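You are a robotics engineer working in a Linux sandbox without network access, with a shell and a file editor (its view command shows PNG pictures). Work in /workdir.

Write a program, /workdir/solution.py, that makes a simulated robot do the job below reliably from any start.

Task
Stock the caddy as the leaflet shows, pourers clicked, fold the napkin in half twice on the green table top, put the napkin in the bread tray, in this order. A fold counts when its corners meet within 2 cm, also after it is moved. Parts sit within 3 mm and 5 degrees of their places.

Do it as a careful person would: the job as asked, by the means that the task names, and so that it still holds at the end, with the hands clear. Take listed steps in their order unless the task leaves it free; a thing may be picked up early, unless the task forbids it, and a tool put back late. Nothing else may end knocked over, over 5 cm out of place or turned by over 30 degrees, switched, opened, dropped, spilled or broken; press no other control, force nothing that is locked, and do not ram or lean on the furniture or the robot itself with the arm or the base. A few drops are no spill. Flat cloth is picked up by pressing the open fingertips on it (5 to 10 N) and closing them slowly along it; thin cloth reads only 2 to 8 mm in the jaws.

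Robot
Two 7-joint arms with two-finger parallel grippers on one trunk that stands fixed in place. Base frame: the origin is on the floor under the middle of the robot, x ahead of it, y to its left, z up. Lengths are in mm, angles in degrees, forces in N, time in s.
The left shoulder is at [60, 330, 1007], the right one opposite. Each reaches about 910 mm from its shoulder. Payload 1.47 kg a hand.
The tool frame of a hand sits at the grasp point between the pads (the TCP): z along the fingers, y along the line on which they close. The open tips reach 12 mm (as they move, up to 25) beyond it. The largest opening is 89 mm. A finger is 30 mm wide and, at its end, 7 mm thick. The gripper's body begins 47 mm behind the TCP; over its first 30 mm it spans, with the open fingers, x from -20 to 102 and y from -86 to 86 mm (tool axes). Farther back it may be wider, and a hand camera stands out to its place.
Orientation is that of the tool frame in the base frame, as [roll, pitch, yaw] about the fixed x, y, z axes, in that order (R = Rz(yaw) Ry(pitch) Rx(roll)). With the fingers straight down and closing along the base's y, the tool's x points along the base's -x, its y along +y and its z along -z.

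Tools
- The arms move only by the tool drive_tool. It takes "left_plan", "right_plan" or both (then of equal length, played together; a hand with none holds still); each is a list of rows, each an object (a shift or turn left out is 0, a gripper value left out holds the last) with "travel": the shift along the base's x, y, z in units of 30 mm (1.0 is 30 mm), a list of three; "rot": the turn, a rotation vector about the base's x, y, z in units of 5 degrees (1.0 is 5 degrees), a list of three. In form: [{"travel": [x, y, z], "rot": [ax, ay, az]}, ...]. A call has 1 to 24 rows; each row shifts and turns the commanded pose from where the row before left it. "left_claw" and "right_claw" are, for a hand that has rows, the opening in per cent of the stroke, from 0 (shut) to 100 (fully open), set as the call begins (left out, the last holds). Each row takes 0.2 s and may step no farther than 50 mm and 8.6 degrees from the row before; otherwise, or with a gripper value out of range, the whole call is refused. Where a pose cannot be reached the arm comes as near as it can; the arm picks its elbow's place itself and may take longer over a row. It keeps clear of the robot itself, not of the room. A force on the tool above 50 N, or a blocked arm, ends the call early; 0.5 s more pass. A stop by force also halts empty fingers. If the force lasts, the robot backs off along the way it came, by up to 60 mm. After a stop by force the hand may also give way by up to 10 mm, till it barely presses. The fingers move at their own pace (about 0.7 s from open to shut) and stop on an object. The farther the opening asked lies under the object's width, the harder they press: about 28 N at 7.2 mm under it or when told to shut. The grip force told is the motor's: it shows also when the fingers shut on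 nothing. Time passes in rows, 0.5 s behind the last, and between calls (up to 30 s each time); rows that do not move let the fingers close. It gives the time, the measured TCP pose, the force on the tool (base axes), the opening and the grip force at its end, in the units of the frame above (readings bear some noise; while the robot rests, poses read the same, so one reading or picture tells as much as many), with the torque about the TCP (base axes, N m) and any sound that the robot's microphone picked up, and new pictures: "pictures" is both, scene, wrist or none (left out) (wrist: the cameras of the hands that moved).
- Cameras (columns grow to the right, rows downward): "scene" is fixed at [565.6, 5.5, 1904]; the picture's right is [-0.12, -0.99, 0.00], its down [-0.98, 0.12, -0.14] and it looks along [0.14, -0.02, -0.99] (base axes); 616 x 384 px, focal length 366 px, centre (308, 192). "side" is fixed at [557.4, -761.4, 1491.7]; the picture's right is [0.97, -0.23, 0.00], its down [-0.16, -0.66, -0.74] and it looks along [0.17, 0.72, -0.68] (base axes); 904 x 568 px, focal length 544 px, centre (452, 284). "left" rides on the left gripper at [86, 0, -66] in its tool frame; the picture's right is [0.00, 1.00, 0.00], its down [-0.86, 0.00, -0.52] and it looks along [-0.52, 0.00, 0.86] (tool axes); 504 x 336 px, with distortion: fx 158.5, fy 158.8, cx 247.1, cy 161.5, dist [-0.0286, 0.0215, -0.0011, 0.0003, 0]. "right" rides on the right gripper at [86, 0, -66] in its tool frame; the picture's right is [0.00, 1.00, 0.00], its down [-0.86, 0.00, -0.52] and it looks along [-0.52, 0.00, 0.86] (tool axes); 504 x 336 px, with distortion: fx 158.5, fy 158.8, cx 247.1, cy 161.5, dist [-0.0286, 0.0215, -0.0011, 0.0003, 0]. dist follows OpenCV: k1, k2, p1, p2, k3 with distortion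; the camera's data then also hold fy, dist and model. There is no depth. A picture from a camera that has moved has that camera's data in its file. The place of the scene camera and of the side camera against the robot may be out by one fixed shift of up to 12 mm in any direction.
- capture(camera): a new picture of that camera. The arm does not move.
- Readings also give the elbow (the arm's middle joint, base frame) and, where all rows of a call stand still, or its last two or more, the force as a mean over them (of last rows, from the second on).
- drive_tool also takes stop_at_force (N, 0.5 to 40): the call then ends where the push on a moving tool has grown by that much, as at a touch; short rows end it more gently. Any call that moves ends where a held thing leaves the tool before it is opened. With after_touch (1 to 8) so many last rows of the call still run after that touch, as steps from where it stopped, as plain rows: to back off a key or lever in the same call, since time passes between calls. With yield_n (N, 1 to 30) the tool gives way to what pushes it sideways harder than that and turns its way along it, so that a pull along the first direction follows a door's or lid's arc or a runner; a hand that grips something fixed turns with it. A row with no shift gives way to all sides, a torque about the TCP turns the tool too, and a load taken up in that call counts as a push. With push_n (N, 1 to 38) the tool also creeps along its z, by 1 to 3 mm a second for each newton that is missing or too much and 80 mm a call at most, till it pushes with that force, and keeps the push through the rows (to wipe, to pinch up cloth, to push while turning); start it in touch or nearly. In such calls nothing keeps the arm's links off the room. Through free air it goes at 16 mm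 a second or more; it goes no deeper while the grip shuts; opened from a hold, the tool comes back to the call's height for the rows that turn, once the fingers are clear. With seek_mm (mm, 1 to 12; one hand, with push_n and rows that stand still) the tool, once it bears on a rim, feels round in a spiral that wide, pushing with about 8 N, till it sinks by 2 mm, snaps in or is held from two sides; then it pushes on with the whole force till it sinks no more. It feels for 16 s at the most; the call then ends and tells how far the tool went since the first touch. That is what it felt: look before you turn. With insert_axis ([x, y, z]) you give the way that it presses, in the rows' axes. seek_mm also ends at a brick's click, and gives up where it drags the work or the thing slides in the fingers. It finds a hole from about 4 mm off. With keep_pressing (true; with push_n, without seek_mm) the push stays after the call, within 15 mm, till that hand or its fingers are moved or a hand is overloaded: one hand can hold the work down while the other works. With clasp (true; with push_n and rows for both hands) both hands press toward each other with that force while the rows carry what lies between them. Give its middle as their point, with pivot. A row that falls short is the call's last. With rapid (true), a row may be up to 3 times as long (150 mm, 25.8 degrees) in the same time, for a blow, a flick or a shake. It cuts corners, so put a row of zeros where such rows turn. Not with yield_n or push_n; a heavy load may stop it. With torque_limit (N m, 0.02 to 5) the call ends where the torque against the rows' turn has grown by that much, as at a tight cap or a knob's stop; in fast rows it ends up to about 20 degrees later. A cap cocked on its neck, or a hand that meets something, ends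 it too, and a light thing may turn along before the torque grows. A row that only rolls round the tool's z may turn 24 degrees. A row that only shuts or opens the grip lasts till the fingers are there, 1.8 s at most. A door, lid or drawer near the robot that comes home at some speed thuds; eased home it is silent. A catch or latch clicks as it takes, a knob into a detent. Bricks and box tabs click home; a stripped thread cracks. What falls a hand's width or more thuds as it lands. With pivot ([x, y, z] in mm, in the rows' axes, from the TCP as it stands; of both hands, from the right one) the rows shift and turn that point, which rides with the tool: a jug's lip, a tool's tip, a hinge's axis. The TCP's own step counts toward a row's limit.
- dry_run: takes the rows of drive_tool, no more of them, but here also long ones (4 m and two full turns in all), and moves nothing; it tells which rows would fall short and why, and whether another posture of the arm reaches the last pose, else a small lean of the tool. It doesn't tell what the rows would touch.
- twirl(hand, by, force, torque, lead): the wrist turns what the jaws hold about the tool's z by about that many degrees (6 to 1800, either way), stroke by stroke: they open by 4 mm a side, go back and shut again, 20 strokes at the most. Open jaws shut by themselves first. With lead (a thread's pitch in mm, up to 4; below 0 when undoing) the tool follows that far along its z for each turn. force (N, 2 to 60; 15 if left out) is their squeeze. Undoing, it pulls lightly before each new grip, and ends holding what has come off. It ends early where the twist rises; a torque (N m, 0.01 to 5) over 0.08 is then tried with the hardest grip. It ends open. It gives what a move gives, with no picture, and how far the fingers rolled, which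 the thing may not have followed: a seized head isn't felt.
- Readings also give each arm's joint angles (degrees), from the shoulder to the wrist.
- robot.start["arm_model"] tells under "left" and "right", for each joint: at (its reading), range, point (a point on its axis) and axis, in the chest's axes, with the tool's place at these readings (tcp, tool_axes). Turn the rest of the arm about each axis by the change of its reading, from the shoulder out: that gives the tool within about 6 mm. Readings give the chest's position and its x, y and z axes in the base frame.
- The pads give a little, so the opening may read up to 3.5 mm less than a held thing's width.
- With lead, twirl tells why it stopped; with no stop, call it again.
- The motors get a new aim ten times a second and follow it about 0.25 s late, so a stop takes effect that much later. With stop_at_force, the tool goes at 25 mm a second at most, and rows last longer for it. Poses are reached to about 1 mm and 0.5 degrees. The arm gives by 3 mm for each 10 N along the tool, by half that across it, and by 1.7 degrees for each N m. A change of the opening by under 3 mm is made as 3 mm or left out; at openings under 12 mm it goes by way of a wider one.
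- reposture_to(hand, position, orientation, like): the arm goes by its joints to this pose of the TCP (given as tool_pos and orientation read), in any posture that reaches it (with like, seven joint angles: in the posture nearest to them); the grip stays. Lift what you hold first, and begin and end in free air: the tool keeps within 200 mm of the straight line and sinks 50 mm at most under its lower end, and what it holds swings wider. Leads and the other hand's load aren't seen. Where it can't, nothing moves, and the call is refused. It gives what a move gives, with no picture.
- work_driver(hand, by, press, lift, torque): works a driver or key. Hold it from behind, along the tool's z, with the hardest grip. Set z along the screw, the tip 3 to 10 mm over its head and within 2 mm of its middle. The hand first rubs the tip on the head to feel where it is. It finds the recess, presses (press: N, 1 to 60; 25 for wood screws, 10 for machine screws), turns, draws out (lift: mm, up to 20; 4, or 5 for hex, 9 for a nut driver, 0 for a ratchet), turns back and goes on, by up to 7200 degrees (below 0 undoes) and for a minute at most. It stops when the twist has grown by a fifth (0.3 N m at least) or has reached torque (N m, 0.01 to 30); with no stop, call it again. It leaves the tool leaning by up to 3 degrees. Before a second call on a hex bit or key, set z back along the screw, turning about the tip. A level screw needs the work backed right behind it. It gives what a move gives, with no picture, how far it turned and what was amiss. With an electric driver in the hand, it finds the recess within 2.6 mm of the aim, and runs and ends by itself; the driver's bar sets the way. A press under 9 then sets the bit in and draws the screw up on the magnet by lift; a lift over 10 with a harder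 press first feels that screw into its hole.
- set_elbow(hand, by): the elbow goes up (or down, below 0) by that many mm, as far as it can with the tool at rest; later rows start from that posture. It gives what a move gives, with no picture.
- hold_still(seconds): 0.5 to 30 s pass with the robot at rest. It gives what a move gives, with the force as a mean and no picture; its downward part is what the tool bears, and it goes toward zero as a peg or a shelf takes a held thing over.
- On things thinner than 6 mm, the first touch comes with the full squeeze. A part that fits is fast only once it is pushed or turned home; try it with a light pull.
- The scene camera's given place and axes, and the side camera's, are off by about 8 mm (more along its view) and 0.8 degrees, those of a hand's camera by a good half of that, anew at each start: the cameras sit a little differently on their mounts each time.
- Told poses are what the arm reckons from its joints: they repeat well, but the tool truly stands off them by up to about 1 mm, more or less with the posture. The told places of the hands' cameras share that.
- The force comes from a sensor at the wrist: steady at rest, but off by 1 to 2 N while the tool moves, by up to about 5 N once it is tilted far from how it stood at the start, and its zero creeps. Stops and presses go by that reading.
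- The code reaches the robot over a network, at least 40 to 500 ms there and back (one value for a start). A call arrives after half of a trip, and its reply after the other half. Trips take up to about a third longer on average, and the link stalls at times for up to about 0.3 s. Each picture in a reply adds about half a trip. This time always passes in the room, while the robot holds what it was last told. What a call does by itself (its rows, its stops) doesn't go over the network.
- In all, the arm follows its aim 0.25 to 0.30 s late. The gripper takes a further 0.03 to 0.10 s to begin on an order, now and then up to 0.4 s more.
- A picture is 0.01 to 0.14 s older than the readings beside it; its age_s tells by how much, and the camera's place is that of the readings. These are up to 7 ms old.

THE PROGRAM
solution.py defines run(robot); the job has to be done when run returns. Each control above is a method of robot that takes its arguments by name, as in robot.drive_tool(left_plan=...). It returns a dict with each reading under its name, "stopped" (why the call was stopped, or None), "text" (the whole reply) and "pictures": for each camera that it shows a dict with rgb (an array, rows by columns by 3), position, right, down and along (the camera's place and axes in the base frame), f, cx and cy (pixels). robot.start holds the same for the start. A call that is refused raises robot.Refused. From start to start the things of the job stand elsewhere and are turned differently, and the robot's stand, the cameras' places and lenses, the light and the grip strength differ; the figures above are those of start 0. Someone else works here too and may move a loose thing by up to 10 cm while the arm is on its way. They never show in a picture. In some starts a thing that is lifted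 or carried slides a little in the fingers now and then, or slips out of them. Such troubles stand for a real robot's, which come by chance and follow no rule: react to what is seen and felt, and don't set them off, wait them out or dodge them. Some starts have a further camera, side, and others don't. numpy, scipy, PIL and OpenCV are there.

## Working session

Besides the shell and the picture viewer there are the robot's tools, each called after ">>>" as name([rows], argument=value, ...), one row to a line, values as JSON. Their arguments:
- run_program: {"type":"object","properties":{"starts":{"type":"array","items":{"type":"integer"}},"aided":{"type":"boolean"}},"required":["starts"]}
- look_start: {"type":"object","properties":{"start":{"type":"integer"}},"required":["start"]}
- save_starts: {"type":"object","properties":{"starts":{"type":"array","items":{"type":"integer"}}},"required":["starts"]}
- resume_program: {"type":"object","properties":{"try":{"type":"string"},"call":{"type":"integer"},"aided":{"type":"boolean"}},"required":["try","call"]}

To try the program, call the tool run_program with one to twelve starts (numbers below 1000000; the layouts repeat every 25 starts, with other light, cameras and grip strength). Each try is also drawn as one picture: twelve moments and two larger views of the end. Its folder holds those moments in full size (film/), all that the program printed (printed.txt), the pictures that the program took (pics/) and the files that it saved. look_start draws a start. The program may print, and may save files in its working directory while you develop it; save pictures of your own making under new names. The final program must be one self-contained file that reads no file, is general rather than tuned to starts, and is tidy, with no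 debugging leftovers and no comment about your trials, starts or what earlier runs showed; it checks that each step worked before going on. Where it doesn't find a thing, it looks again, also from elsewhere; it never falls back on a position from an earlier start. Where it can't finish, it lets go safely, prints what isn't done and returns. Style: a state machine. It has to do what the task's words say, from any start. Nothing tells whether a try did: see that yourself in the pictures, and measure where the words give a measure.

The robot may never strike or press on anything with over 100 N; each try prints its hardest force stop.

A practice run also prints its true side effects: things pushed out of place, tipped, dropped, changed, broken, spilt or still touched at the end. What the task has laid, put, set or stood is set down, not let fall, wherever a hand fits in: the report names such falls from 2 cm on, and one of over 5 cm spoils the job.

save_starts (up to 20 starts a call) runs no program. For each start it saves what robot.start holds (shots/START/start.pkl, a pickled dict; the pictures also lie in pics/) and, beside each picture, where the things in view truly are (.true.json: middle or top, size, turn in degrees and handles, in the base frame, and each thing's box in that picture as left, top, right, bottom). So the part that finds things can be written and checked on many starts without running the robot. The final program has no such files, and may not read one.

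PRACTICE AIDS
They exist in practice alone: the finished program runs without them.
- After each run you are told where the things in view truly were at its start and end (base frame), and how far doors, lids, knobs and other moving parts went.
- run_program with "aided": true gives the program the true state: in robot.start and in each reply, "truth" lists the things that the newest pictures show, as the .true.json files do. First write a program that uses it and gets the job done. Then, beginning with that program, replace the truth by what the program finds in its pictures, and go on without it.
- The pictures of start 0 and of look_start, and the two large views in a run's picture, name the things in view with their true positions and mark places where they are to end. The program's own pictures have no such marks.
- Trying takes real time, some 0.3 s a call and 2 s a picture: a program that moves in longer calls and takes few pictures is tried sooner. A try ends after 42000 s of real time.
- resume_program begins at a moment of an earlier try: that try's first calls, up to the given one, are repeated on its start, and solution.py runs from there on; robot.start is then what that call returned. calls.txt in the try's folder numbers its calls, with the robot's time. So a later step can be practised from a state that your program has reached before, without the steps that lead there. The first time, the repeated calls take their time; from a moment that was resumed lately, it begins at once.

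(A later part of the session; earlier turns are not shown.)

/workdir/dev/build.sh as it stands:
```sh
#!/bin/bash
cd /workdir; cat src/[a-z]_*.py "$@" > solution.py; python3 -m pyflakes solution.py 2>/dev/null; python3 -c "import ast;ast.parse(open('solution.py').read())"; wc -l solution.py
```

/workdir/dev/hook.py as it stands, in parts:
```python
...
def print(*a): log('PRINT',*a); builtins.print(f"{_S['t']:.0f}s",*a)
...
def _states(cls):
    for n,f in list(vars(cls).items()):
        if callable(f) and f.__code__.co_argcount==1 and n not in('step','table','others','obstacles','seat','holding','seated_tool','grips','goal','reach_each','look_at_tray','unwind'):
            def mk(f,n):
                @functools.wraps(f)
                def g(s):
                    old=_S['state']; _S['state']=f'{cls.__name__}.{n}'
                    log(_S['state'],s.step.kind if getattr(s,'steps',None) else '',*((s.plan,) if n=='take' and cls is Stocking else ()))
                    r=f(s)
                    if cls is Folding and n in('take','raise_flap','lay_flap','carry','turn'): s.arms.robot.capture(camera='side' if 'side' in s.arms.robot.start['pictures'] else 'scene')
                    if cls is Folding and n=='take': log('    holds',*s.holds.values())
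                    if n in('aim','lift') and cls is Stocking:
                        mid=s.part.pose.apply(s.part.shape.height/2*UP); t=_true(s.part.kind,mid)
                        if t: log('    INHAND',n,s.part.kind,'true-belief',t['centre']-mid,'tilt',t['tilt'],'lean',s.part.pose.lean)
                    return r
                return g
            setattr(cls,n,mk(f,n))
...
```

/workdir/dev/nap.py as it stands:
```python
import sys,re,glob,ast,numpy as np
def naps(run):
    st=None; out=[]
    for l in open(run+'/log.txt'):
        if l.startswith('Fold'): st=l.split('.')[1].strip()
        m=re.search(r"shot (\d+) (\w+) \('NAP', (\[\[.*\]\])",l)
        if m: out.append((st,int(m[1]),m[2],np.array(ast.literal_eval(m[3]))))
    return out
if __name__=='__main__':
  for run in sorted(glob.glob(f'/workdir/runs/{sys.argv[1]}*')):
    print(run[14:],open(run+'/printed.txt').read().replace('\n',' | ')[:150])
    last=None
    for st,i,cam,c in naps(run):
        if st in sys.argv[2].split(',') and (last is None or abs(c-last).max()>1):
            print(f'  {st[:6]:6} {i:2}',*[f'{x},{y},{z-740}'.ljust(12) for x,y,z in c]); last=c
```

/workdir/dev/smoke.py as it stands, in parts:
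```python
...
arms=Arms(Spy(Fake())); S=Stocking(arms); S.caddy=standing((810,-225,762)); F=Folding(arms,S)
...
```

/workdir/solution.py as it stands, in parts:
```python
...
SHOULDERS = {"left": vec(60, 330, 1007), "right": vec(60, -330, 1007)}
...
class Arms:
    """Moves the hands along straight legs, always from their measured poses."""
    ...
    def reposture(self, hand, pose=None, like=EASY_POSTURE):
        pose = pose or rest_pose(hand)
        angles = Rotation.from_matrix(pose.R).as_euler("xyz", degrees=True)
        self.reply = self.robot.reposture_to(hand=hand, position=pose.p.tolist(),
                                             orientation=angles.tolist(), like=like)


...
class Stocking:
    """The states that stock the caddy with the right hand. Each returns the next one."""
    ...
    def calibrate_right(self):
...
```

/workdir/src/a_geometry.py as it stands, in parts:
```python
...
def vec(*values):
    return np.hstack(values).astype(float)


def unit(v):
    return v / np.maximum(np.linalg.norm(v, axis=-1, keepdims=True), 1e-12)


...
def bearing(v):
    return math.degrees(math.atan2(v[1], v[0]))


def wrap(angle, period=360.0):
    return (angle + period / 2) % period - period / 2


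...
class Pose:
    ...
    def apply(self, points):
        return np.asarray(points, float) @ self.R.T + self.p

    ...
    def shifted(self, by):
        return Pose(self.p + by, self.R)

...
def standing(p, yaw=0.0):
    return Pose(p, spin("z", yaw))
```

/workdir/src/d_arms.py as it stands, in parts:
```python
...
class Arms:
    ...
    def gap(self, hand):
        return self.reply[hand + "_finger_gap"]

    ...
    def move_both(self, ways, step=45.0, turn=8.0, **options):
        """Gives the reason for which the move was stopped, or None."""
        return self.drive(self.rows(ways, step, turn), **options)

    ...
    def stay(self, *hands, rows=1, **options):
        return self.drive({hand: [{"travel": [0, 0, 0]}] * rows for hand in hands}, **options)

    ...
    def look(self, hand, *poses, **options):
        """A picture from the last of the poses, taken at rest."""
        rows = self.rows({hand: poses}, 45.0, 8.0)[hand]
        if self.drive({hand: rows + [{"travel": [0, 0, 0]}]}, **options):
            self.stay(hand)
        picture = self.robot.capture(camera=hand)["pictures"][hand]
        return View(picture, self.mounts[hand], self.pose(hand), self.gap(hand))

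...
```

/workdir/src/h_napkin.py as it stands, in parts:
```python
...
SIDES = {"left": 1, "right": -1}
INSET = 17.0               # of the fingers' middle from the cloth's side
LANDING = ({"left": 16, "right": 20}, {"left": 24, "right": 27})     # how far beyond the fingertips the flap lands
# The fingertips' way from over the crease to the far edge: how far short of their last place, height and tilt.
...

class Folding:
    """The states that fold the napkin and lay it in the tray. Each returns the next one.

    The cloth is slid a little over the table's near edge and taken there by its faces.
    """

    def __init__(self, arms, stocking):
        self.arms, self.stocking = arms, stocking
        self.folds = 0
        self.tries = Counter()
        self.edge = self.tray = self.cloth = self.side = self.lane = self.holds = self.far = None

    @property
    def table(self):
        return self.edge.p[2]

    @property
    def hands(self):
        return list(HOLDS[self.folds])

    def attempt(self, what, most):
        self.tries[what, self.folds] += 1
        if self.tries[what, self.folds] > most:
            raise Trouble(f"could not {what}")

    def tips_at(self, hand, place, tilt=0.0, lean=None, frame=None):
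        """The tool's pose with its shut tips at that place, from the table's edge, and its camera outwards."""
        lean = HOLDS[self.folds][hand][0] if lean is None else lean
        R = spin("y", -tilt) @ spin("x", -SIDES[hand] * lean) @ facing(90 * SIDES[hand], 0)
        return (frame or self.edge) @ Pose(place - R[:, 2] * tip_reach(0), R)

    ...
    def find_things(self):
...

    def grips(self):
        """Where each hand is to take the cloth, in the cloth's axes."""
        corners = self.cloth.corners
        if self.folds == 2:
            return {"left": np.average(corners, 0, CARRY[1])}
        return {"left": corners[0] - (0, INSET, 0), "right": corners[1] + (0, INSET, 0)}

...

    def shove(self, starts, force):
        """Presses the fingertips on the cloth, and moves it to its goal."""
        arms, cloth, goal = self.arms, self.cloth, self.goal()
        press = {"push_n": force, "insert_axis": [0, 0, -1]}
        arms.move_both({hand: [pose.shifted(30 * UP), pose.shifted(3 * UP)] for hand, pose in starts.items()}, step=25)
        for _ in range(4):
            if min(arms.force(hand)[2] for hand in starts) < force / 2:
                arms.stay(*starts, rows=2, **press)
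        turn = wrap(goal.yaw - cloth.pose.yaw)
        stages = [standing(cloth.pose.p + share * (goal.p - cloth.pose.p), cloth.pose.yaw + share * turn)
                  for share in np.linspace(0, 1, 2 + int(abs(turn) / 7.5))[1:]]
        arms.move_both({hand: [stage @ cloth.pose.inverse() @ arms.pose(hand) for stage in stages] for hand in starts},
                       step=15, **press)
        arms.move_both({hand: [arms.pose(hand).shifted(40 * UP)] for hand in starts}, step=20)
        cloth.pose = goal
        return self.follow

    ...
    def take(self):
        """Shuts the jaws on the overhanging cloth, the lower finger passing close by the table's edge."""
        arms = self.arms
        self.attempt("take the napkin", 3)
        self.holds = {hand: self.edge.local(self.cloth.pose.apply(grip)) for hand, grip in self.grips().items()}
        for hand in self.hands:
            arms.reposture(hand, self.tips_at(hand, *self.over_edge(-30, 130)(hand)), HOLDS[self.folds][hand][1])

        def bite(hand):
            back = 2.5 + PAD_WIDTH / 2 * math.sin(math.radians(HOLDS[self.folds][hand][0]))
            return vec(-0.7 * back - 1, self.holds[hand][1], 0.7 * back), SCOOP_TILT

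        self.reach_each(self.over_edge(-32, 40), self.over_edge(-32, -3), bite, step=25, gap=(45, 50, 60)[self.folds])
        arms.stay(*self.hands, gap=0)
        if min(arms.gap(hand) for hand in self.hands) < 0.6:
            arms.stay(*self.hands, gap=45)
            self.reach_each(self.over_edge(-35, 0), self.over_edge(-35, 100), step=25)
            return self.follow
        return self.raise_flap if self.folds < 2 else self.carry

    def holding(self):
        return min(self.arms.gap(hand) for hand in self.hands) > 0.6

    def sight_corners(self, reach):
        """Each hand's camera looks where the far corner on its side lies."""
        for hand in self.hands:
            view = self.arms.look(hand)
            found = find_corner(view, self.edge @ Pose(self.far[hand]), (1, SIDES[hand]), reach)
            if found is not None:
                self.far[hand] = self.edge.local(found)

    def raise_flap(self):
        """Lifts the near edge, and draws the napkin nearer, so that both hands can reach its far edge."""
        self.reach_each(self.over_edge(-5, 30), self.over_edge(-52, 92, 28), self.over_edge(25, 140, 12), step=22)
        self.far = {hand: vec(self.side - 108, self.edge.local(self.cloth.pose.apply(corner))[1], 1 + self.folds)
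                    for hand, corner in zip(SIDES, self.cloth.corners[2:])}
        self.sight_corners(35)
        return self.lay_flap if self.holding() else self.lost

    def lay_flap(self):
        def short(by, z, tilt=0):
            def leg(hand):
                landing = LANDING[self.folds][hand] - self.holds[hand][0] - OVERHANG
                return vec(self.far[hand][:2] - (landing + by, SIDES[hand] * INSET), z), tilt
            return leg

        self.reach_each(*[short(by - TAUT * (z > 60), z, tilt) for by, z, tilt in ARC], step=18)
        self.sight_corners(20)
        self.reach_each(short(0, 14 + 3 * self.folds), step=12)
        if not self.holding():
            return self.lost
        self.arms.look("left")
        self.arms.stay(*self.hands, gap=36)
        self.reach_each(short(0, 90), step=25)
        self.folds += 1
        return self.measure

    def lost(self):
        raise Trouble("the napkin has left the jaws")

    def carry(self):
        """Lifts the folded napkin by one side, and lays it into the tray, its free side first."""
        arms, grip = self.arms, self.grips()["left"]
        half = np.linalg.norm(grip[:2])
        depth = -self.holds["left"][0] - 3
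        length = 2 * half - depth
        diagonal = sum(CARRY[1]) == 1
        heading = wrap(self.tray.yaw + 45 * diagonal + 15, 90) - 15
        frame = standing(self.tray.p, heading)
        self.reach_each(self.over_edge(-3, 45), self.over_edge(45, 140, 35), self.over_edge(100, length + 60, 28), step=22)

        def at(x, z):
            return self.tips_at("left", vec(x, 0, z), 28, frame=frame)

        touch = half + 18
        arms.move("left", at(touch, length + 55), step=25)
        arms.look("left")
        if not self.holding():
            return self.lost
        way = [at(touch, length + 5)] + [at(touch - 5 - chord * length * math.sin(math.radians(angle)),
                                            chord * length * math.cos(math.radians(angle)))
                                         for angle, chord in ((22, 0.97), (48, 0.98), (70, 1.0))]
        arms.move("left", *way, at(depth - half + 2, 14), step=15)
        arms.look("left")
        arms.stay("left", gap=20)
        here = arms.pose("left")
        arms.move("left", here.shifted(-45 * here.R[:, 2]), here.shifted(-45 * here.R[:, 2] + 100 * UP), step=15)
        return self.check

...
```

View /workdir/view/a.png

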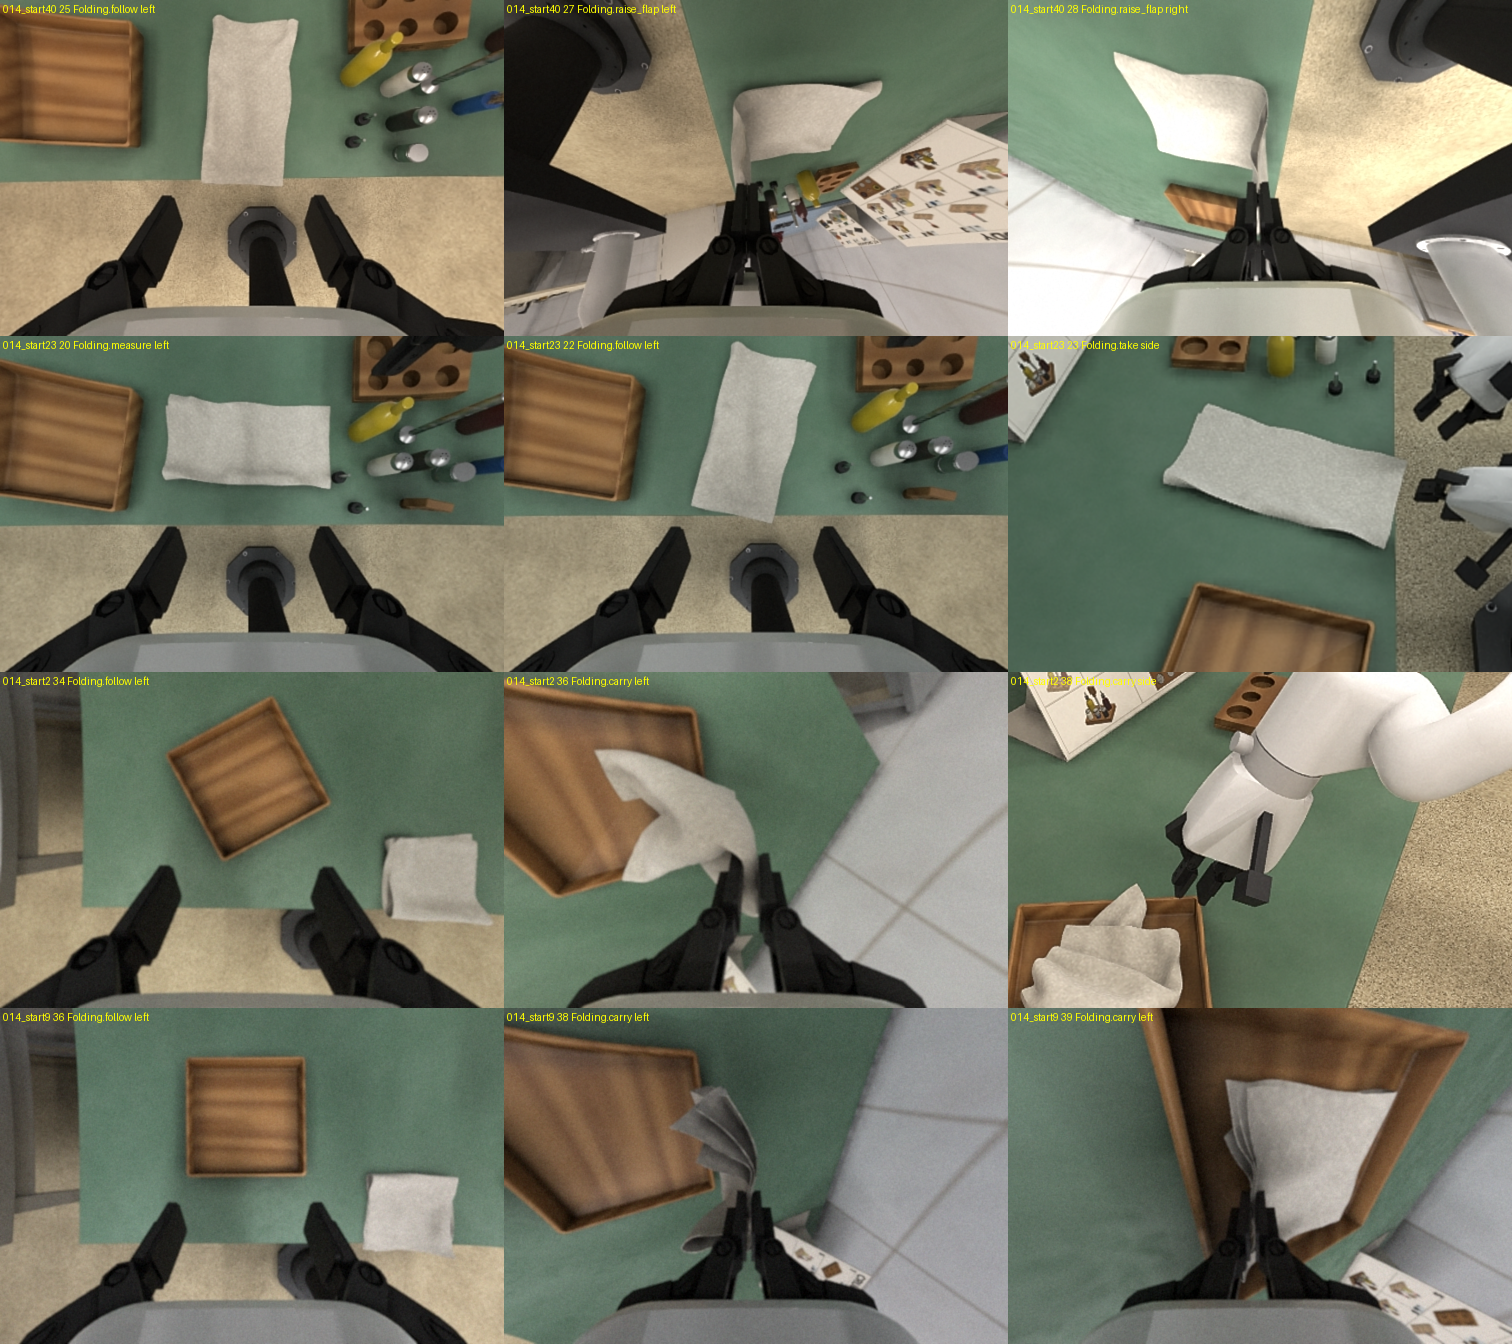

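```bash
cd /workdir; python3 dev/nap.py 014_start9 follow,take,slide; python3 dev/nap.py 014_start45 follow,take,slide;  grep -h -E 'edge|follow \[|holds' runs/014_start9/log.txt runs/014_start45/log.txt | cut -c1-200; cat dev/e3.py | head -80; python3 -c "import mujoco"
```

```text
014_start9 0s variant 0.0 (180, (0, 0, 1, 1)) | 
  follow 11 481,265,0    484,-79,0    826,-83,1    823,261,1   
  take   12 489,265,9    490,-78,10   824,-84,1    823,260,1   
  follow 22 816,-5,3     479,10,1     480,13,-1    819,13,1    
  follow 24 819,-8,2     481,13,2     482,16,0     822,10,1    
  take   25 817,-9,2     487,13,13    489,17,10    821,10,1    
  follow 35 483,182,0    485,179,2    490,176,4    477,156,-2  
  take   37 481,181,8    483,178,8    489,176,11   476,152,7   
014_start45 0s variant 10.0 (0, (1, 1, 0, 0)) | 
  follow 11 481,255,0    482,-89,-1   824,-94,1    823,250,1   
  take   12 489,255,9    490,-88,10   824,-94,1    822,250,1   
  follow 22 820,-17,1    484,-1,2     484,5,1      825,8,1     
  take   23 820,-17,1    488,1,12     490,6,9      825,8,1     
  follow 33 646,-13,1    650,-8,2     644,-5,4     651,15,1    
  take   35 643,-14,1    642,-9,2     636,-5,4     648,15,1    
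    edge [495.29   0.   739.61] 0.4
    follow [655.78  90.2  740.61] 0.55 miss [ 1.75 -0.37  0.  ] 0.18 [[478.0, 267.0], [481.0, -80.0], [822.0, 262.0], [825.0, -81.0]]
    holds [-15.76 250.38   1.  ] [-14.78 -63.12   1.  ]
    follow [644.78  90.51 742.61] -2.41 miss [-3.97 -0.03  0.  ] 1.98 [[471.0, 182.0], [475.0, 10.0], [824.0, 166.0], [818.0, -5.0]]
    follow [649.42  89.69 742.61] -3.33 miss [ 0.67 -0.84  0.  ] 1.06 [[477.0, 184.0], [479.0, 12.0], [830.0, 163.0], [821.0, -9.0]]
    holds [-17.82 167.51   3.  ] [-15.26  28.64   3.  ]
    follow [563.72  92.52 744.61] -179.57 miss [1.75 2.59 0.  ] 0.03 [[646.0, 4.0], [651.0, 183.0], [475.0, 10.0], [484.0, 179.0]]
    holds [-15.24  94.32   5.  ]
    edge [495.24   0.   738.59] 0.06
    follow [657.44  78.71 739.59] 0.14 miss [ 0.92 -0.48  0.  ] -0.08 [[479.0, 257.0], [479.0, -91.0], [826.0, 250.0], [825.0, -97.0]]
    holds [-15.86 239.87   1.  ] [-16.29 -73.63   1.  ]
    follow [651.02  79.18 741.59] -2.8 miss [ 1.03 -0.01  0.  ] 2.7 [[476.0, 170.0], [481.0, -2.0], [828.0, 160.0], [824.0, -20.0]]
    holds [-19.63 152.85   3.  ] [-13.13  14.77   3.  ]
    follow [570.81  77.8  743.59] 0.25 miss [ 3.2  -1.31  0.  ] 0.19 [[483.0, 167.0], [479.0, -13.0], [662.0, 158.0], [650.0, -12.0]]
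    holds [-13.8   77.23   5.  ]
def run(robot):
    h=H(robot); B=('left','right')
    rot2,fold2={9:(0,1),15:(1,0),24:(0,0),20:(1,1)}[KEY[robot.start['left_tool_pos'][0]]]
    builtins.print('two-hand turn',rot2,'two-hand fold2',fold2)
    h.home()
    Rs={'left':gf(90,0),'right':gf(-90,0)}
    def slide(pts,d,R):
        hs=list(pts)
        h.path({k:[tip([*pts[k],800],R[k]),tip([*pts[k],746],R[k])] for k in hs},claw=0)
        h.stay(hs,2,push_n=5,insert_axis=[0,0,-1])
        h.path({k:[(h.cmd[k][0]+[*d,0],None)] for k in hs},push_n=5,step=15,insert_axis=[0,0,-1])
        h.path({k:[(h.cmd[k][0]+[0,0,35],None)] for k in hs}); h.sync()
    def take(ys,R,T=45,claw=50):
        hs=list(ys)
        h.path({k:[tip([465,ys[k],780],RY(T)@R[k]),tip([465,ys[k],735],RY(T)@R[k]),tip([494,ys[k],741],RY(T)@R[k])] for k in hs},claw=claw,step=25)
        h.stay(hs,1,claw=0); h.snap(hs[0],'pinch')
    def fold(ys,R,T=45):
        hs=list(ys)
        h.path({k:[tip([490,ys[k],770],RY(T)@R[k]),tip([450,ys[k],840],RY(T)@R[k]),tip([545,ys[k],885],RY(T/2)@R[k])] for k in hs},step=22)
        h.snap('side','top'); c=h.nap(); far=c[c[:,2]<750]; 
        X={k:far[np.argmin(abs(far[:,1]-ys[k]))][0] for k in hs}
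        dy=far[:,1].max()/2+far[:,1].min()/2-c[c[:,2]>750][:,1].max()/2-c[c[:,2]>750][:,1].min()/2
        h.path({k:[tip([X[k]-80,ys[k]+dy/2,820],R[k]),tip([X[k]-20,ys[k]+dy,754],R[k])] for k in hs},step=22)
        h.snap('side','end')
        h.stay(hs,1,claw=40)
        h.path({k:[(h.cmd[k][0]+[0,0,70],None)] for k in hs},step=30)
    h.path({k:[tip([590,y,900],Rs[k])] for k,y in (('left',250),('right',-40))},claw=0)
    slide({'left':(590,250),'right':(590,-40)},(-78,-10),Rs)
    ys={'left':252,'right':-58}
    take(ys,Rs); fold(ys,Rs)
    if rot2:
        R={'left':RX(15)@Rs['left'],'right':RY(15)@RX(15)@Rs['right']}; R['left']=Rs['left']
        C=np.array([650,92])
        P=lambda a:{'left':C+RZ(a)[:2,:2]@[0,90],'right':C+RZ(a)[:2,:2]@[0,-90]}
        h.path({k:[tip([*P(0)[k],800],R[k]),tip([*P(0)[k],747],R[k])] for k in B},claw=0)
        h.snap('side','fold1')
        h.stay(B,2,push_n=5,insert_axis=[0,0,-1])
        z={k:h.cmd[k][0]-[*P(0)[k],0] for k in B}
        h.path({k:[(z[k]+[*P(a)[k],0],(RZ(a)@R[k]) if k=='left' else R[k]) for a in np.linspace(0,-91,14)[1:]] for k in B},push_n=5,insert_axis=[0,0,-1])
        h.path({k:[(h.cmd[k][0]+[0,0,50],None)] for k in B}); h.sync()
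        h.path({k:[tip([560,y,850],Rs[k])] for k,y in (('left',250),('right',-60))})
    else:
        h.path({'right':[tip([560,-150,900],Rs['right'])],'left':[([650,92,820],gf(0,0))]},claw=100)
        h.snap('side','fold1')
        h.go('left',[650,92,758]); h.stay(['left'],2,push_n=7)
        h.path({'left':[(h.cmd['left'][0],gf(-91,0))]},push_n=7)
        h.go('left',h.cmd['left'][0]+[0,0,60]); h.sync()
        h.path({'left':[([600,200,850],gf(0,0)),tip([560,250,850],Rs['left'])]})
    h.snap('side','turned'); c=h.nap()
    near=c[c[:,0]<640]; x0=near[:,0].mean(); y0=near[:,1].mean()
    R2={'left':RX(-18)@Rs['left'],'right':RX(18)@Rs['right']}
    if abs(x0-483)>4:
        slide({'left':(560,y0+80)},(483-x0,0),Rs)
        h.snap('side','slid')
    if fold2:
        ys={'left':y0+145,'right':y0+16}; take(ys,R2); fold(ys,R2)
        h.go('right',*tip([520,-200,950],Rs['right']))
    else:
        h.go('right',*tip([520,-200,950],Rs['right']))
        ys={'left':y0+80}; take(ys,Rs); fold(ys,Rs)
    h.go('left',*tip([560,y0+80,870],Rs['left']))
    h.snap('side','fold2');h.snap('left','fold2'); c=h.nap()
    slide({'left':(c[:,0].mean()-100,y0+80)},(483+160-c[:,0].mean(),0),Rs)
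    h.snap('left','over')
    take({'left':y0+80},Rs,claw=65)
    h.path({'left':[tip([490,y0+80,790],RY(45)@Rs['left']),tip([540,y0+80,880],RY(35)@Rs['left']),tip([600,y0+80,950],RY(25)@Rs['left'])]},step=22)
    h.snap('side','hang')
    tr=[t for t in robot.start['truth'] if t['name']=='bread tray' and 'top' in t][0]
    a=tr['yaw']+90; u=RZ(a)[:,0]; C=np.array([*tr['top'][:2],0]); R=RZ(a)@RY(25)@Rs['left']
    h.path({'left':[tip(C+u*75+[0,0,950],R),tip(C+u*75+[0,0,905],R)]},step=25)
    h.snap('side','over tray')
    h.path({'left':[tip(C+u*20+[0,0,860],R),tip(C-u*35+[0,0,805],R),tip(C-u*62+[0,0,760],R)]},step=15)
    h.snap('side','down')
    h.stay(['left'],1,claw=25)
    h.path({'left':[(h.cmd['left'][0]-R[:,2]*50,None),([*(C[:2]-[40,0]),900],gf(0,30))]})
    h.snap('side','done');h.snap('left','done')
    h.save()
```

```bash
cd /workdir; python3 - <<'E'
s=open('src/h_napkin.py').read()
a=s.index('LANDING = ('); b=s.index('class Folding')
s=s[:a]+'''LANDING = (7.0, 4.0)       # how far the flap lands beyond the fingertips, less the overhang
RELEASE = 19.0             # the height at which it is let go
CREASE = 0.45              # the crease's distance from the far edge, in sides of the napkin
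# The fingertips' way from over the crease towards the far edge, in lengths of the flap, and the hands' tilt.
ARC = ((0.04, 0.95, 5), (0.38, 0.83, 0), (0.64, 0.56, 0), (0.79, 0.29, 0))
CARRY = ((3, 2), 0.5)
UNLEAN = False


'''+s[b:]
a=s.index('    def grips(self)'); b=s.index('    def shove(')
s=s[:a]+'''    def ends(self):
        """The left and the right corner of the side that is to be taken, in the cloth's axes."""
        return self.cloth.corners[list(CARRY[0]) if self.folds == 2 else [0, 1]]

    def grips(self):
        """Where each hand is to take the cloth, in the cloth's axes."""
        left, right = self.ends()
        if self.folds == 2:
            return {"left": left + CARRY[1] * (right - left)}
        inset = INSET * unit(right - left)
        return {"left": left + inset, "right": right - inset}

    def goal(self):
        """The cloth's pose at which it hangs evenly over the table's edge."""
        left, right = self.ends()
        pose = standing(np.zeros(3), 90 - bearing(left - right))
        return self.edge @ pose.shifted(vec(-OVERHANG - pose.apply(left)[0], self.lane, self.cloth.pose.p[2] - self.table))

'''+s[b:]
s=s.replace('''        if min(arms.gap(hand) for hand in self.hands) < 0.6:
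''','''        if not self.holding():
''').replace("for hand in self.hands) > 0.6","for hand in self.hands) > 0.15")
s=s.replace('''        self.far = {hand: vec(self.side - 108,''','''        self.far = {hand: vec(self.side - 91 - OVERHANG,''')
a=s.index('    def lay_flap('); b=s.index('    def lost(')
s=s[:a]+'''    def flap_frame(self):
        """On the far edge, midway between where the two hands are to lay it; the napkin's own corners come first."""
        left, right = self.far["left"], self.far["right"]
        across = unit(left - right)
        middle = right + across * (INSET + self.span / 2) if self.folds else (left + right) / 2
        return self.edge @ standing(vec(middle[:2], 0), bearing(across) - 90)

    def swing(self, legs, step):
        """Moves both hands, with the cloth slack between them; a leg gives x and z at the far edge, and the tilt."""
        frame = self.flap_frame()
        self.arms.move_both({hand: [self.tips_at(hand, vec(x + self.holds[hand][0] + OVERHANG,
                                                           SIDES[hand] * (self.span / 2 - 1.5), z), tilt,
                                                 0 if UNLEAN and not self.folds else None, frame)
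                                    for x, z, tilt in legs] for hand in self.hands}, step=step)

    def lay_flap(self):
        flap = self.side / 2 - OVERHANG
        self.swing([(x * flap - CREASE * self.side, z * flap, tilt) for x, z, tilt in ARC], 18)
        self.sight_corners(20)
        x, z = -OVERHANG - LANDING[self.folds] - 0.4 * (RELEASE - 14), RELEASE + 3 * self.folds
        self.swing([(x, z, 0)], 12)
        if not self.holding():
            return self.lost
        self.arms.look("left")
        self.arms.stay(*self.hands, gap=40)
        self.swing([(x, 70, 0), (x - 120, 220, 0)], 35)
        self.folds += 1
        return self.measure

'''+s[b:]
s=s.replace('''    def attempt(self''','''    @property
    def span(self):
        return np.linalg.norm(self.holds["left"] - self.holds["right"])

    def attempt(self''')
a=s.index('        arms, grip = self.arms, self.grips()["left"]'); b=s.index('        frame = standing(self.tray.p')
s=s[:a]+'''        arms, grip = self.arms, self.edge.R.T @ self.goal().R @ self.grips()["left"]
        half = -grip[0]
        depth = -self.holds["left"][0] - 3
        length = 2 * half - depth
        heading = wrap(self.tray.yaw + 15, 90) - 15
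'''+s[b:]
s=s.replace('vec(x, 0, z), 28, frame=frame)','vec(x, grip[1], z), 28, frame=frame)')
open('src/h_napkin.py','w').write(s)
h=open('dev/hook.py').read()
h=h.replace("'look_at_tray','unwind')","'look_at_tray','unwind','ends','flap_frame')")
open('dev/hook.py','w').write(h)
E
cat > dev/variants.py <<'E'

_run2=run
def run(robot):
    global OVERHANG,RELEASE,UNLEAN,CARRY
    rng=np.random.default_rng(int(robot.start['pictures']['left']['rgb'].sum()))
    OVERHANG=float(rng.choice([20,27])); RELEASE=float(rng.choice([19,27])); UNLEAN=bool(rng.integers(2))
    CARRY=[((3,2),.5),((3,2),.3),((1,3),.5),((1,3),.7)][rng.integers(4)]
    print('variant',OVERHANG,RELEASE,UNLEAN,CARRY)
    _run2(robot)
E
cat dev/smoke.py; cat src/f_caddy.py
```

```text
import pickle,numpy as np,os
os.chdir('/tmp')
exec(open('/workdir/solution.py').read())
st=pickle.load(open('/workdir/shots/9/start.pkl','rb'))
class Fake:
    Refused=KeyError
    def __init__(s): s.start=st; s.r={k:v for k,v in st.items()}; s.r['stopped']=None; s.r['text']=''
    def drive_tool(s,**k):
        s.r=dict(s.r)
        for h in('left','right'):
            assert len(k.get(h+'_plan',[]))<=24
            s.r[h+'_ft_force']=[0,0,k.get('push_n',0)]
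            for row in k.get(h+'_plan',[]):
                s.r[h+'_tool_pos']=np.round(np.array(s.r[h+'_tool_pos'])+30*np.array(row['travel']),2).tolist()
                s.r[h+'_orientation']=(Rotation.from_rotvec(5*np.array(row.get('rot',[0,0,0])),degrees=True)*Rotation.from_euler('xyz',s.r[h+'_orientation'],degrees=True)).as_euler('xyz',degrees=True).tolist()
            if h+'_claw' in k: s.r[h+'_finger_gap']=max(2,k[h+'_claw']*.89)
        return s.r
    def reposture_to(s,hand,position,orientation,like):
        s.r=dict(s.r); s.r[hand+'_tool_pos']=np.round(position,2).tolist(); s.r[hand+'_orientation']=orientation; s.r[hand+'_joint angles']=like; return s.r
    def capture(s,camera): return {'pictures':{camera:st['pictures']['left']}}
    def dry_run(s,**k): return {'text':''}
CARRY=(-135,(0,0,0,1))
arms=Arms(Spy(Fake())); S=Stocking(arms); S.caddy=standing((810,-225,762)); F=Folding(arms,S)
find_table_edge=lambda v,z:standing((495,0,z)); find_tray=lambda v,z:standing((760,440,746),20)
def find_cloth(v,e,z,yaw):
    sx,sy=((343,343),(343,162),(162,162))[F.folds]
    c=np.column_stack([CORNERS,np.zeros(4)])*(sx/2,sy/2,0); return Cloth(standing((731,103,z) if F.folds==0 else (650,90,z),yaw) if z<748 else standing((760,440,z),20),c,c)
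follow_cloth=lambda v,e,c:c.pose
state=F.find_things
while state: state=state()
import re
out=[]
for l in open('log.txt'):
    if l.startswith('Fold'): out.append('\n'+l.strip())
    m=re.match(r'  #\d+ \S+ ([lr]) (\d+) .*?\[([^\]]*)\] F',l)
    if m: out.append(m[1]+m[2]+str([round(float(x)) for x in m[3].split(',')]).replace(' ',''))
builtins.print(*out)
# ---------------------------------------------------------------- the caddy's states

TABLE_GUESS = 740.0        # only starts the calibration, which measures the table's height
OVERVIEW = vec(680, -250, 1150)
SURVEY_SPOTS = (((690, -420), (540, -380), (540, -130), (690, -90)),
                ((760, -500), (560, -520), (600, -250), (560, 20), (760, 0)))
LOOK_HEIGHT = 320.0        # of the camera over the table; the hand then clears the stocked caddy
LIFT_OFF = 24.0


class Stocking:
    """The states that stock the caddy with the right hand. Each returns the next one."""

    hand = "right"

    def __init__(self, arms):
        self.arms = arms
        self.steps = list(LEAFLET)
        self.parts = []
        self.tries = Counter()
        self.caddy = self.part = self.plan = self.gripped = self.held = self.first_look = None

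    @property
    def step(self):
        return self.steps[0]

    @property
    def table(self):
        return self.caddy.p[2] - CADDY_SIZE[2]

    def attempt(self, what, most):
        """Counts a try at something within the present step."""
        self.tries[what, len(self.steps)] += 1
        if self.tries[what, len(self.steps)] > most:
            raise Trouble(f"could not {what}")

    def others(self):
        return [part for part in self.parts if part is not self.part]

    def obstacles(self):
        return np.vstack([part.skin() for part in self.others()] + [caddy_skin(self.caddy)])

    def seat(self):
        """Where the present step's part is to stand."""
        mouth = self.caddy.apply(vec(WELLS[self.step.well][:2], 0))
        for part in self.parts:
            if part.seated and part.kind == self.step.onto:
                mouth = vec((mouth[:2] + part.top[:2]) / 2, part.top[2])
        return standing(mouth - self.step.depth * UP, self.caddy.yaw)

    def look_from(self, spot, height=LOOK_HEIGHT, gap=STROKE):
        """Rises clear of everything and looks straight down on the spot."""
        here, there = self.arms.pose(self.hand), camera_at(vec(spot[:2], self.table + height))
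        if here.p[2] < there.p[2] - 30:
            self.arms.move(self.hand, here.at_height(there.p[2]))
        return self.arms.look(self.hand, there, gap=gap)

    def unwind(self):
        self.arms.move(self.hand, self.arms.pose(self.hand).at_height(rest_pose(self.hand).p[2]))
        self.arms.reposture(self.hand)

    def follow_caddy(self, view, parts):
        """Keeps the caddy's pose, and that of the parts in it, up to date."""
        caddy, agree, seen = fit_caddy(view, self.caddy, parts)
        if seen > 60 and agree < 0.7 * seen:
            caddy = find_caddy(view, self.caddy.p[2], parts)
        elif agree < 60:
            caddy = None
        if caddy:
            for part in self.parts:
                if part.seated:
                    part.pose = caddy @ self.caddy.inverse() @ part.pose
            self.caddy = caddy

    def unmoved(self, view):
        """False if the view shows bare table where a loose part should be. Two surveys settle such a doubt."""
        for part in self.parts:
            if (not part.seated and self.tries["doubt", part.kind] < 2
                    and (likeness(view, part, self.parts, "green") or 0) > 0.8):
                print(f"The {part.kind} is not where it was.")
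                self.tries["doubt", part.kind] += 1
                return False
        return True

    def calibrate_right(self):
        arms = self.arms
        self.attempt("find the caddy", 3)
        aside = (self.tries.total() - 1) * vec(-40, 110, 0)
        views = [arms.look(self.hand, camera_at(OVERVIEW + aside), gap=STROKE)]
        caddy = find_caddy(views[0], TABLE_GUESS + CADDY_SIZE[2], z_known=False)
        if caddy is None:
            return self.calibrate_right
        for offset, heading, tilt in (((-10, 0), 0, 31), ((-40, 55), 50, 31), ((-95, 0), 0, 56), ((-40, -65), -50, 31)):
            views.append(arms.look(self.hand, camera_at(caddy.p + vec(offset, 265), heading, tilt)))
        mount, self.caddy, share = calibrate(views, caddy, (20, 20, 20, 5))
        if share < 0.7:
            return self.calibrate_right
        arms.mounts[self.hand] = mount
        return self.calibrate_left

    def calibrate_left(self):
        arms = self.arms
        self.attempt("calibrate the left camera", 2)
        arms.move(self.hand, rest_pose(self.hand).shifted(vec(0, -90, 0)))
        views = [arms.look("left", camera_at(self.caddy.p + vec(offset, 275), heading, tilt), gap=STROKE)
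                 for offset, heading, tilt in (((-70, 175), 0, 35), ((-90, 145), -40, 40), ((-110, 95), -80, 35))]
        arms.move("left", rest_pose("left"))
        mount, _, share = calibrate(views, self.caddy, (0.3, 0.3, 0.01, 0.05))
        if share < 0.6:
            return self.calibrate_left
        arms.mounts["left"] = mount
        return self.find_parts

    def find_parts(self):
        """Finds all loose parts anew; what is missing is sought again from other places."""
        self.attempt(f"find the {self.step.kind}", 5)
        seated = [part for part in self.parts if part.seated]
        wanted = [step.kind for step in self.steps]
        for spots in SURVEY_SPOTS:
            views = [self.look_from(spot, LOOK_HEIGHT + 25) for spot in spots]
            views.append(self.look_from(OVERVIEW, OVERVIEW[2] - self.table))
            self.follow_caddy(views[-1], seated)
            loose = survey(views, self.table, wanted, seated)
            if len(loose) == len(wanted):
                break
        self.parts = seated + loose
        return self.choose if any(part.kind == self.step.kind for part in loose) or not self.part else self.check

    def choose(self):
        """Picks the part for this step, makes sure that all is as known, and plans the transfer."""
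        choices = [part for part in self.parts if part.kind == self.step.kind and not part.seated]
        if not choices:
            return self.find_parts
        self.arms.clicked = False
        self.attempt(f"bring the {self.step.kind} to its place", 6)
        if self.arms.wound_up(self.hand):
            self.unwind()
        view = self.look_from(choices[0].pose.p, gap=choices[0].shape.width + OPENING)
        self.follow_caddy(view, self.parts)
        if not self.unmoved(view):
            return self.find_parts
        ways = []
        for self.part in choices:
            ways += [(plan, self.part) for plan in
                     plan_transfer(self.hand, self.part, self.seat(), self.step.depth, self.obstacles())]
        for self.plan, self.part in sorted(ways, key=lambda way: -way[0].worth):
            pick = grasp_frame(self.part.shape, self.plan.pick_heading, self.plan.tilt).shifted(self.part.pose.p)
            place = grasp_frame(self.part.shape, self.plan.place_heading, self.plan.tilt).shifted(self.seat().p)
            if self.plan.room > 1 and self.arms.can_reach(self.hand, pick, place.shifted(self.plan.way_out[-1]), place):
                return self.take
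        self.attempt(f"find room to take the {self.step.kind}", 2)
        self.unwind()
        return self.find_parts

    def take(self):
        arms, part, shape = self.arms, self.part, self.part.shape

        def grasp():
            heading = part.pose.yaw if shape.plate else self.plan.pick_heading
            return grasp_frame(shape, heading, self.plan.tilt).shifted(part.pose.p), heading

        hover = grasp()[0].shifted(max(shape.height - shape.grip_low + 10, 35) * UP)
        view = arms.look(self.hand, hover.at_height(arms.pose(self.hand).p[2]), hover)
        pose, share = fit_part([view], part, self.parts)
        if share < 0.45 or np.linalg.norm(pose.p - part.pose.p) > 5 or not self.unmoved(view):
            return self.find_parts
        part.pose = pose
        target, heading = grasp()
        stopped = arms.move(self.hand, target.at_height(hover.p[2]), target.shifted(5 * UP), step=20)
        if not stopped and arms.move(self.hand, target, step=5, stop_at_force=5):
            arms.shift(self.hand, 0.7 * UP)
        if arms.pose(self.hand).p[2] < target.p[2] + 4:
            arms.stay(self.hand, gap=0)
        if abs(arms.gap(self.hand) - shape.width + 1) > 3:
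            arms.stay(self.hand, gap=shape.width + OPENING)
            return self.find_parts
        self.first_look = arms.look(self.hand)
        self.gripped = self.held = self.first_look.tool.inverse() @ standing(part.pose.p, heading)
        self.gripped.p[1] = 0.0
        return self.lift

    def follow_part(self, view):
        """Keeps the part's pose in the jaws up to date, and gives how far it has slid down."""
        slide = slide_in_jaws(self.first_look, view, self.part.shape, self.gripped)
        self.held = self.gripped @ Pose(slide)
        self.part.pose = view.tool @ self.held
        return -slide[2]

    def lift(self):
        """Lifts the part off the table. If it doesn't come along as it should, it is set down for a new grip."""
        arms = self.arms
        arms.shift(self.hand, LIFT_OFF * UP, step=8)
        view = arms.look(self.hand)
        if not self.holding():
            return self.lost
        if self.follow_part(view) < 8:
            return self.carry
        print(f"The {self.step.kind} has slid in the jaws.")
        arms.shift(self.hand, -(LIFT_OFF + 5) * UP, step=4, stop_at_force=3)
        arms.stay(self.hand, gap=self.part.shape.width + OPENING)
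        self.part.pose = standing(vec(self.part.pose.p[:2], self.table), self.part.pose.yaw)
        return self.choose

    def holding(self):
        return self.arms.gap(self.hand) > self.part.shape.width - 4

    def seated_tool(self):
        """The tool's pose at which the held part stands on its seat."""
        seat = self.seat()
        return standing(seat.p, seat.yaw if self.part.shape.plate else self.plan.place_heading) @ self.held.inverse()

    def carry(self):
        arms = self.arms
        start, end = arms.pose(self.hand), self.seated_tool().shifted(self.plan.way_out[1])
        z = carry_height(start, end, self.part.shape, self.held, self.obstacles())
        stopped = arms.move(self.hand, start.at_height(z), end.at_height(z), end, step=25)
        return self.lost if stopped or not self.holding() else self.aim

    def aim(self):
        """Looks at the caddy and at the part in the jaws, and brings the part just over its seat."""
        arms = self.arms
        self.attempt(f"seat the {self.step.kind}", 6)
        view = arms.look(self.hand, self.seated_tool().shifted(self.plan.way_out[1]))
        if not self.holding():
            return self.lost
        self.follow_part(view)
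        self.follow_caddy(view, self.parts)
        above = self.seated_tool().shifted(self.plan.way_out[0])
        if arms.move(self.hand, above, step=5, stop_at_force=5):
            return self.aim if self.holding() else self.lost
        arms.settle(self.hand, above)
        return self.insert if self.holding() else self.lost

    def insert(self):
        """Lowers the part by feel. Where it bears on a rim, the hand feels round for the opening."""
        arms, goal, depth = self.arms, self.seated_tool(), self.step.depth

        def short():
            return arms.pose(self.hand).p[2] - goal.p[2]

        for force in (6, 13):
            if short() > 1.5 and not arms.clicked:
                arms.shift(self.hand, -(short() + 8 + force * GIVE) * UP, step=4, stop_at_force=force)
        if short() > depth - 4 and self.holding():
            arms.stay(self.hand, push_n=10, seek_mm=5, insert_axis=[0, 0, -1])
        arms.ease(self.hand)
        if not self.holding():
            return self.lost
        if short() > depth - 4:
            self.follow_part(arms.look(self.hand))
            goal = self.seated_tool()
        # A part that stops short of its seat each time, however it is aimed, has slid down in the jaws unseen.
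        if short() > depth - 4 + 3 * self.tries["leave the rim", len(self.steps)]:
            self.attempt("leave the rim", 3)
            arms.move(self.hand, goal.shifted(self.plan.way_out[0] + 5 * UP), step=10)
            return self.aim
        arms.stay(self.hand, gap=self.part.shape.width + RELEASE)
        foot = (arms.pose(self.hand) @ self.held).p
        self.part.pose = standing(vec(foot[:2], self.seat().p[2]), self.caddy.yaw)
        self.held = arms.pose(self.hand).inverse() @ standing(self.part.pose.p, (arms.pose(self.hand) @ self.held).yaw)
        return self.click if self.step.clicks and not arms.clicked else self.withdraw

    def click(self):
        """Presses the pourer home with the fingertips on its cap, on both sides of the spout."""
        arms = self.arms
        self.attempt("click the pourer", 3)
        R = facing(self.plan.place_heading, self.plan.tilt)
        cap = self.part.pose.p + (self.part.shape.pieces[0][-1][1] + 2) * UP
        on_cap = Pose(cap - R @ vec(-PAD_WIDTH / 2, 0, tip_reach(13)), R)
        arms.move(self.hand, arms.pose(self.hand).at_height(on_cap.p[2] + 6), on_cap.shifted(6 * UP), step=15)
        arms.stay(self.hand, gap=13)
        arms.move(self.hand, on_cap.shifted(-10 * UP), step=3, stop_at_force=4)
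        for force in (18, 28, 38):
            if not arms.clicked:
                arms.stay(self.hand, rows=3, push_n=force, insert_axis=arms.downwards(self.hand).tolist())
        if not arms.clicked:
            arms.shift(self.hand, 6 * GIVE * arms.downwards(self.hand), step=2)
        arms.ease(self.hand, rise=6)
        arms.stay(self.hand, gap=self.part.shape.width + RELEASE)
        return self.withdraw if arms.clicked else self.click

    def withdraw(self):
        here, base = self.arms.pose(self.hand), self.seated_tool()
        way = [Pose(vec(here.p[:2], base.p[2]) + shift, here.R) for shift in self.plan.way_out]
        self.arms.move(self.hand, *[pose for pose in way if pose.p[2] > here.p[2]], step=25)
        return self.check

    def check(self):
        """Looks from above and from the front whether the part stands in its place."""
        part, seat = self.part, self.seat()
        height = max(LOOK_HEIGHT - 20, seat.p[2] + part.shape.height - self.table + 190)
        views = [self.look_from(seat.p - back * towards(seat.yaw), height) for back in (0, 110)]
        part.pose = seat
        self.follow_caddy(views[0], self.parts)
        part.pose = self.seat()
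        pose, share = fit_part(views, part, self.parts)
        raised = fit_part(views, Part(part.kind, part.pose.shifted(12 * UP)), self.others())[1]
        colour = max(likeness(view, part, self.parts) or 0 for view in views)
        if share < max(0.45, raised - 0.15) or colour < 0.3 or np.linalg.norm(pose.p - part.pose.p) > 5:
            print(f"The {part.kind} is not in its place.")
            return self.find_parts
        part.pose = standing(vec((pose.p[:2] + part.pose.p[:2]) / 2, seat.p[2]), seat.yaw)
        if self.step.clicks and not self.arms.clicked:
            above = grasp_frame(part.shape, self.plan.place_heading, self.plan.tilt).shifted(part.pose.p)
            self.arms.move(self.hand, *[above.shifted(shift) for shift in self.plan.way_out[:0:-1]],
                           above.shifted(30 * UP), gap=part.shape.width + RELEASE)
            return self.click
        self.parts = self.others() + [part]
        part.seated, self.part = True, None
        self.steps.pop(0)
        return self.choose if self.steps else None

    def lost(self):
        print(f"The {self.step.kind} has left the jaws.")
        self.arms.stay(self.hand, gap=self.part.shape.width + OPENING)
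        return self.find_parts
```

```bash
cd /workdir; sed -i 's/\bRELEASE\b/LET_GO/g' src/h_napkin.py dev/variants.py; sed -i 's/^LET_GO = 19.0 /LET_GO = 19.0  /' src/h_napkin.py
cat > dev/keep_on.py <<'E'

def run(robot):
    arms = Arms(robot); stocking = Stocking(arms); folding = Folding(arms, stocking)
    for hand in SHOULDERS: arms.reposture(hand)
    for state in (lambda:stocking.calibrate_right(), lambda:folding.find_things()):
        try:
            while state: state = state()
            print('done')
        except (Trouble, robot.Refused) as trouble:
            print("Not done:", trouble); arms.stay('left','right',gap=60)
E
cat > dev/dups.py <<'E'
import ast,collections
t=ast.parse(open('/workdir/solution.py').read().split('# ======== dev hook')[0]); c=collections.Counter()
for n in t.body:
    if isinstance(n,(ast.FunctionDef,ast.ClassDef)): c[n.name]+=1
    elif isinstance(n,ast.Assign):
        for x in ast.walk(n.targets[0]):
            if isinstance(x,ast.Name): c[x.id]+=1
print('dups',[k for k,v in c.items() if v>1])
use=collections.Counter([x.id for x in ast.walk(t) if isinstance(x,ast.Name) and isinstance(x.ctx,ast.Load)]+[x.attr for x in ast.walk(t) if isinstance(x,ast.Attribute)])
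print('unused',[k for k in list(c)+[n.name for n in ast.walk(t) if isinstance(n,ast.FunctionDef)] if not use[k] and not k.startswith('__')])
E
dev/build.sh dev/keep_on.py dev/hook.py dev/variants.py; python3 dev/dups.py; sed -i 's/^CARRY=.*/CARRY=((1,3),.7); OVERHANG=27/' dev/smoke.py; python3 dev/smoke.py; tail -3 /tmp/log.txt
```

```text
1671 solution.py
dups ['run']
unused ['RIGHT_OUT']

Folding.find_things r24[480,-330,1080] l0[520,220,1020] l4[510,100,1019] l9[560,450,979] 
Folding.measure l10[515,80,1019] 
Folding.slide l12[600,245,965] r12[600,-40,965] l9[600,246,768] r9[601,-39,768] l2[600,246,768] r2[601,-39,768] l7[509,222,768] r7[509,-63,768] l2[509,222,808] r2[509,-63,808] 
Folding.follow l4[509,222,960] r4[509,-63,960] r14[480,-330,1080] l0[520,220,1020] l5[495,80,989] 
Folding.take l0[450,242,887] r0[449,-75,888] l8[474,242,762] r8[476,-75,760] l1[474,242,762] r1[476,-75,760] 
Folding.raise_flap l11[515,242,902] r11[515,-75,903] l1[515,242,902] r1[515,-75,903] 
Folding.lay_flap l15[680,240,805] r15[680,-73,806] l1[680,240,805] r1[680,-73,806] l2[684,240,782] r2[684,-73,783] l1[684,240,782] l1[684,240,782] r1[684,-73,783] l8[564,240,983] r8[564,-73,984] 
Folding.measure r13[480,-330,1080] l0[520,220,1020] l5[515,80,969] 
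Folding.turn l4[650,90,875] l6[650,90,758] l2[650,90,758] l12[639,80,758] l2[639,80,798] 
Folding.follow l4[639,80,960] l0[520,220,1020] l5[495,80,969] 
Folding.take l0[451,155,886] r0[450,8,887] l8[473,155,762] r8[474,8,762] l1[473,155,762] r1[474,8,762] 
Folding.raise_flap l11[516,155,901] r11[515,8,902] l1[516,155,901] r1[515,8,902] 
Folding.lay_flap l14[680,153,803] r14[680,10,805] l1[680,153,803] r1[680,10,805] l2[687,153,783] r2[687,10,785] l1[687,153,783] l1[687,153,783] r1[687,10,785] l8[567,153,981] r8[567,10,983] 
Folding.measure r13[480,-330,1080] l0[520,220,1020] l5[515,80,919] 
Folding.turn l4[650,90,877] l6[650,90,760] l2[650,90,760] l12[549,80,760] l2[549,80,800] 
Folding.follow l4[549,80,960] l0[520,220,1020] l6[495,80,889] l2[495,80,960] l10[620,440,979] 
Folding.take l0[449,47,888] l8[476,47,760] l1[476,47,760] 
Folding.carry l11[584,47,959] l20[854,440,960] l1[854,440,960] l20[709,387,781] l1[709,387,781] l1[709,387,781] l10[689,380,921] 
Folding.check l1[689,380,960] l0[520,220,1020] l7[630,440,939]
  #110 0.0 l 0  [520.0, 220.0, 1020.0] F [0, 0, 0] gap 20.0   [0, -5, 0, 105, 0, 75, 0] 0.0
  #111 0.0 l 7  [630.28, 440.02, 939.12] F [0, 0, 0] gap 89.0   [0, -5, 0, 105, 0, 75, 0] 0.0
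  #112 shot 31 left
```

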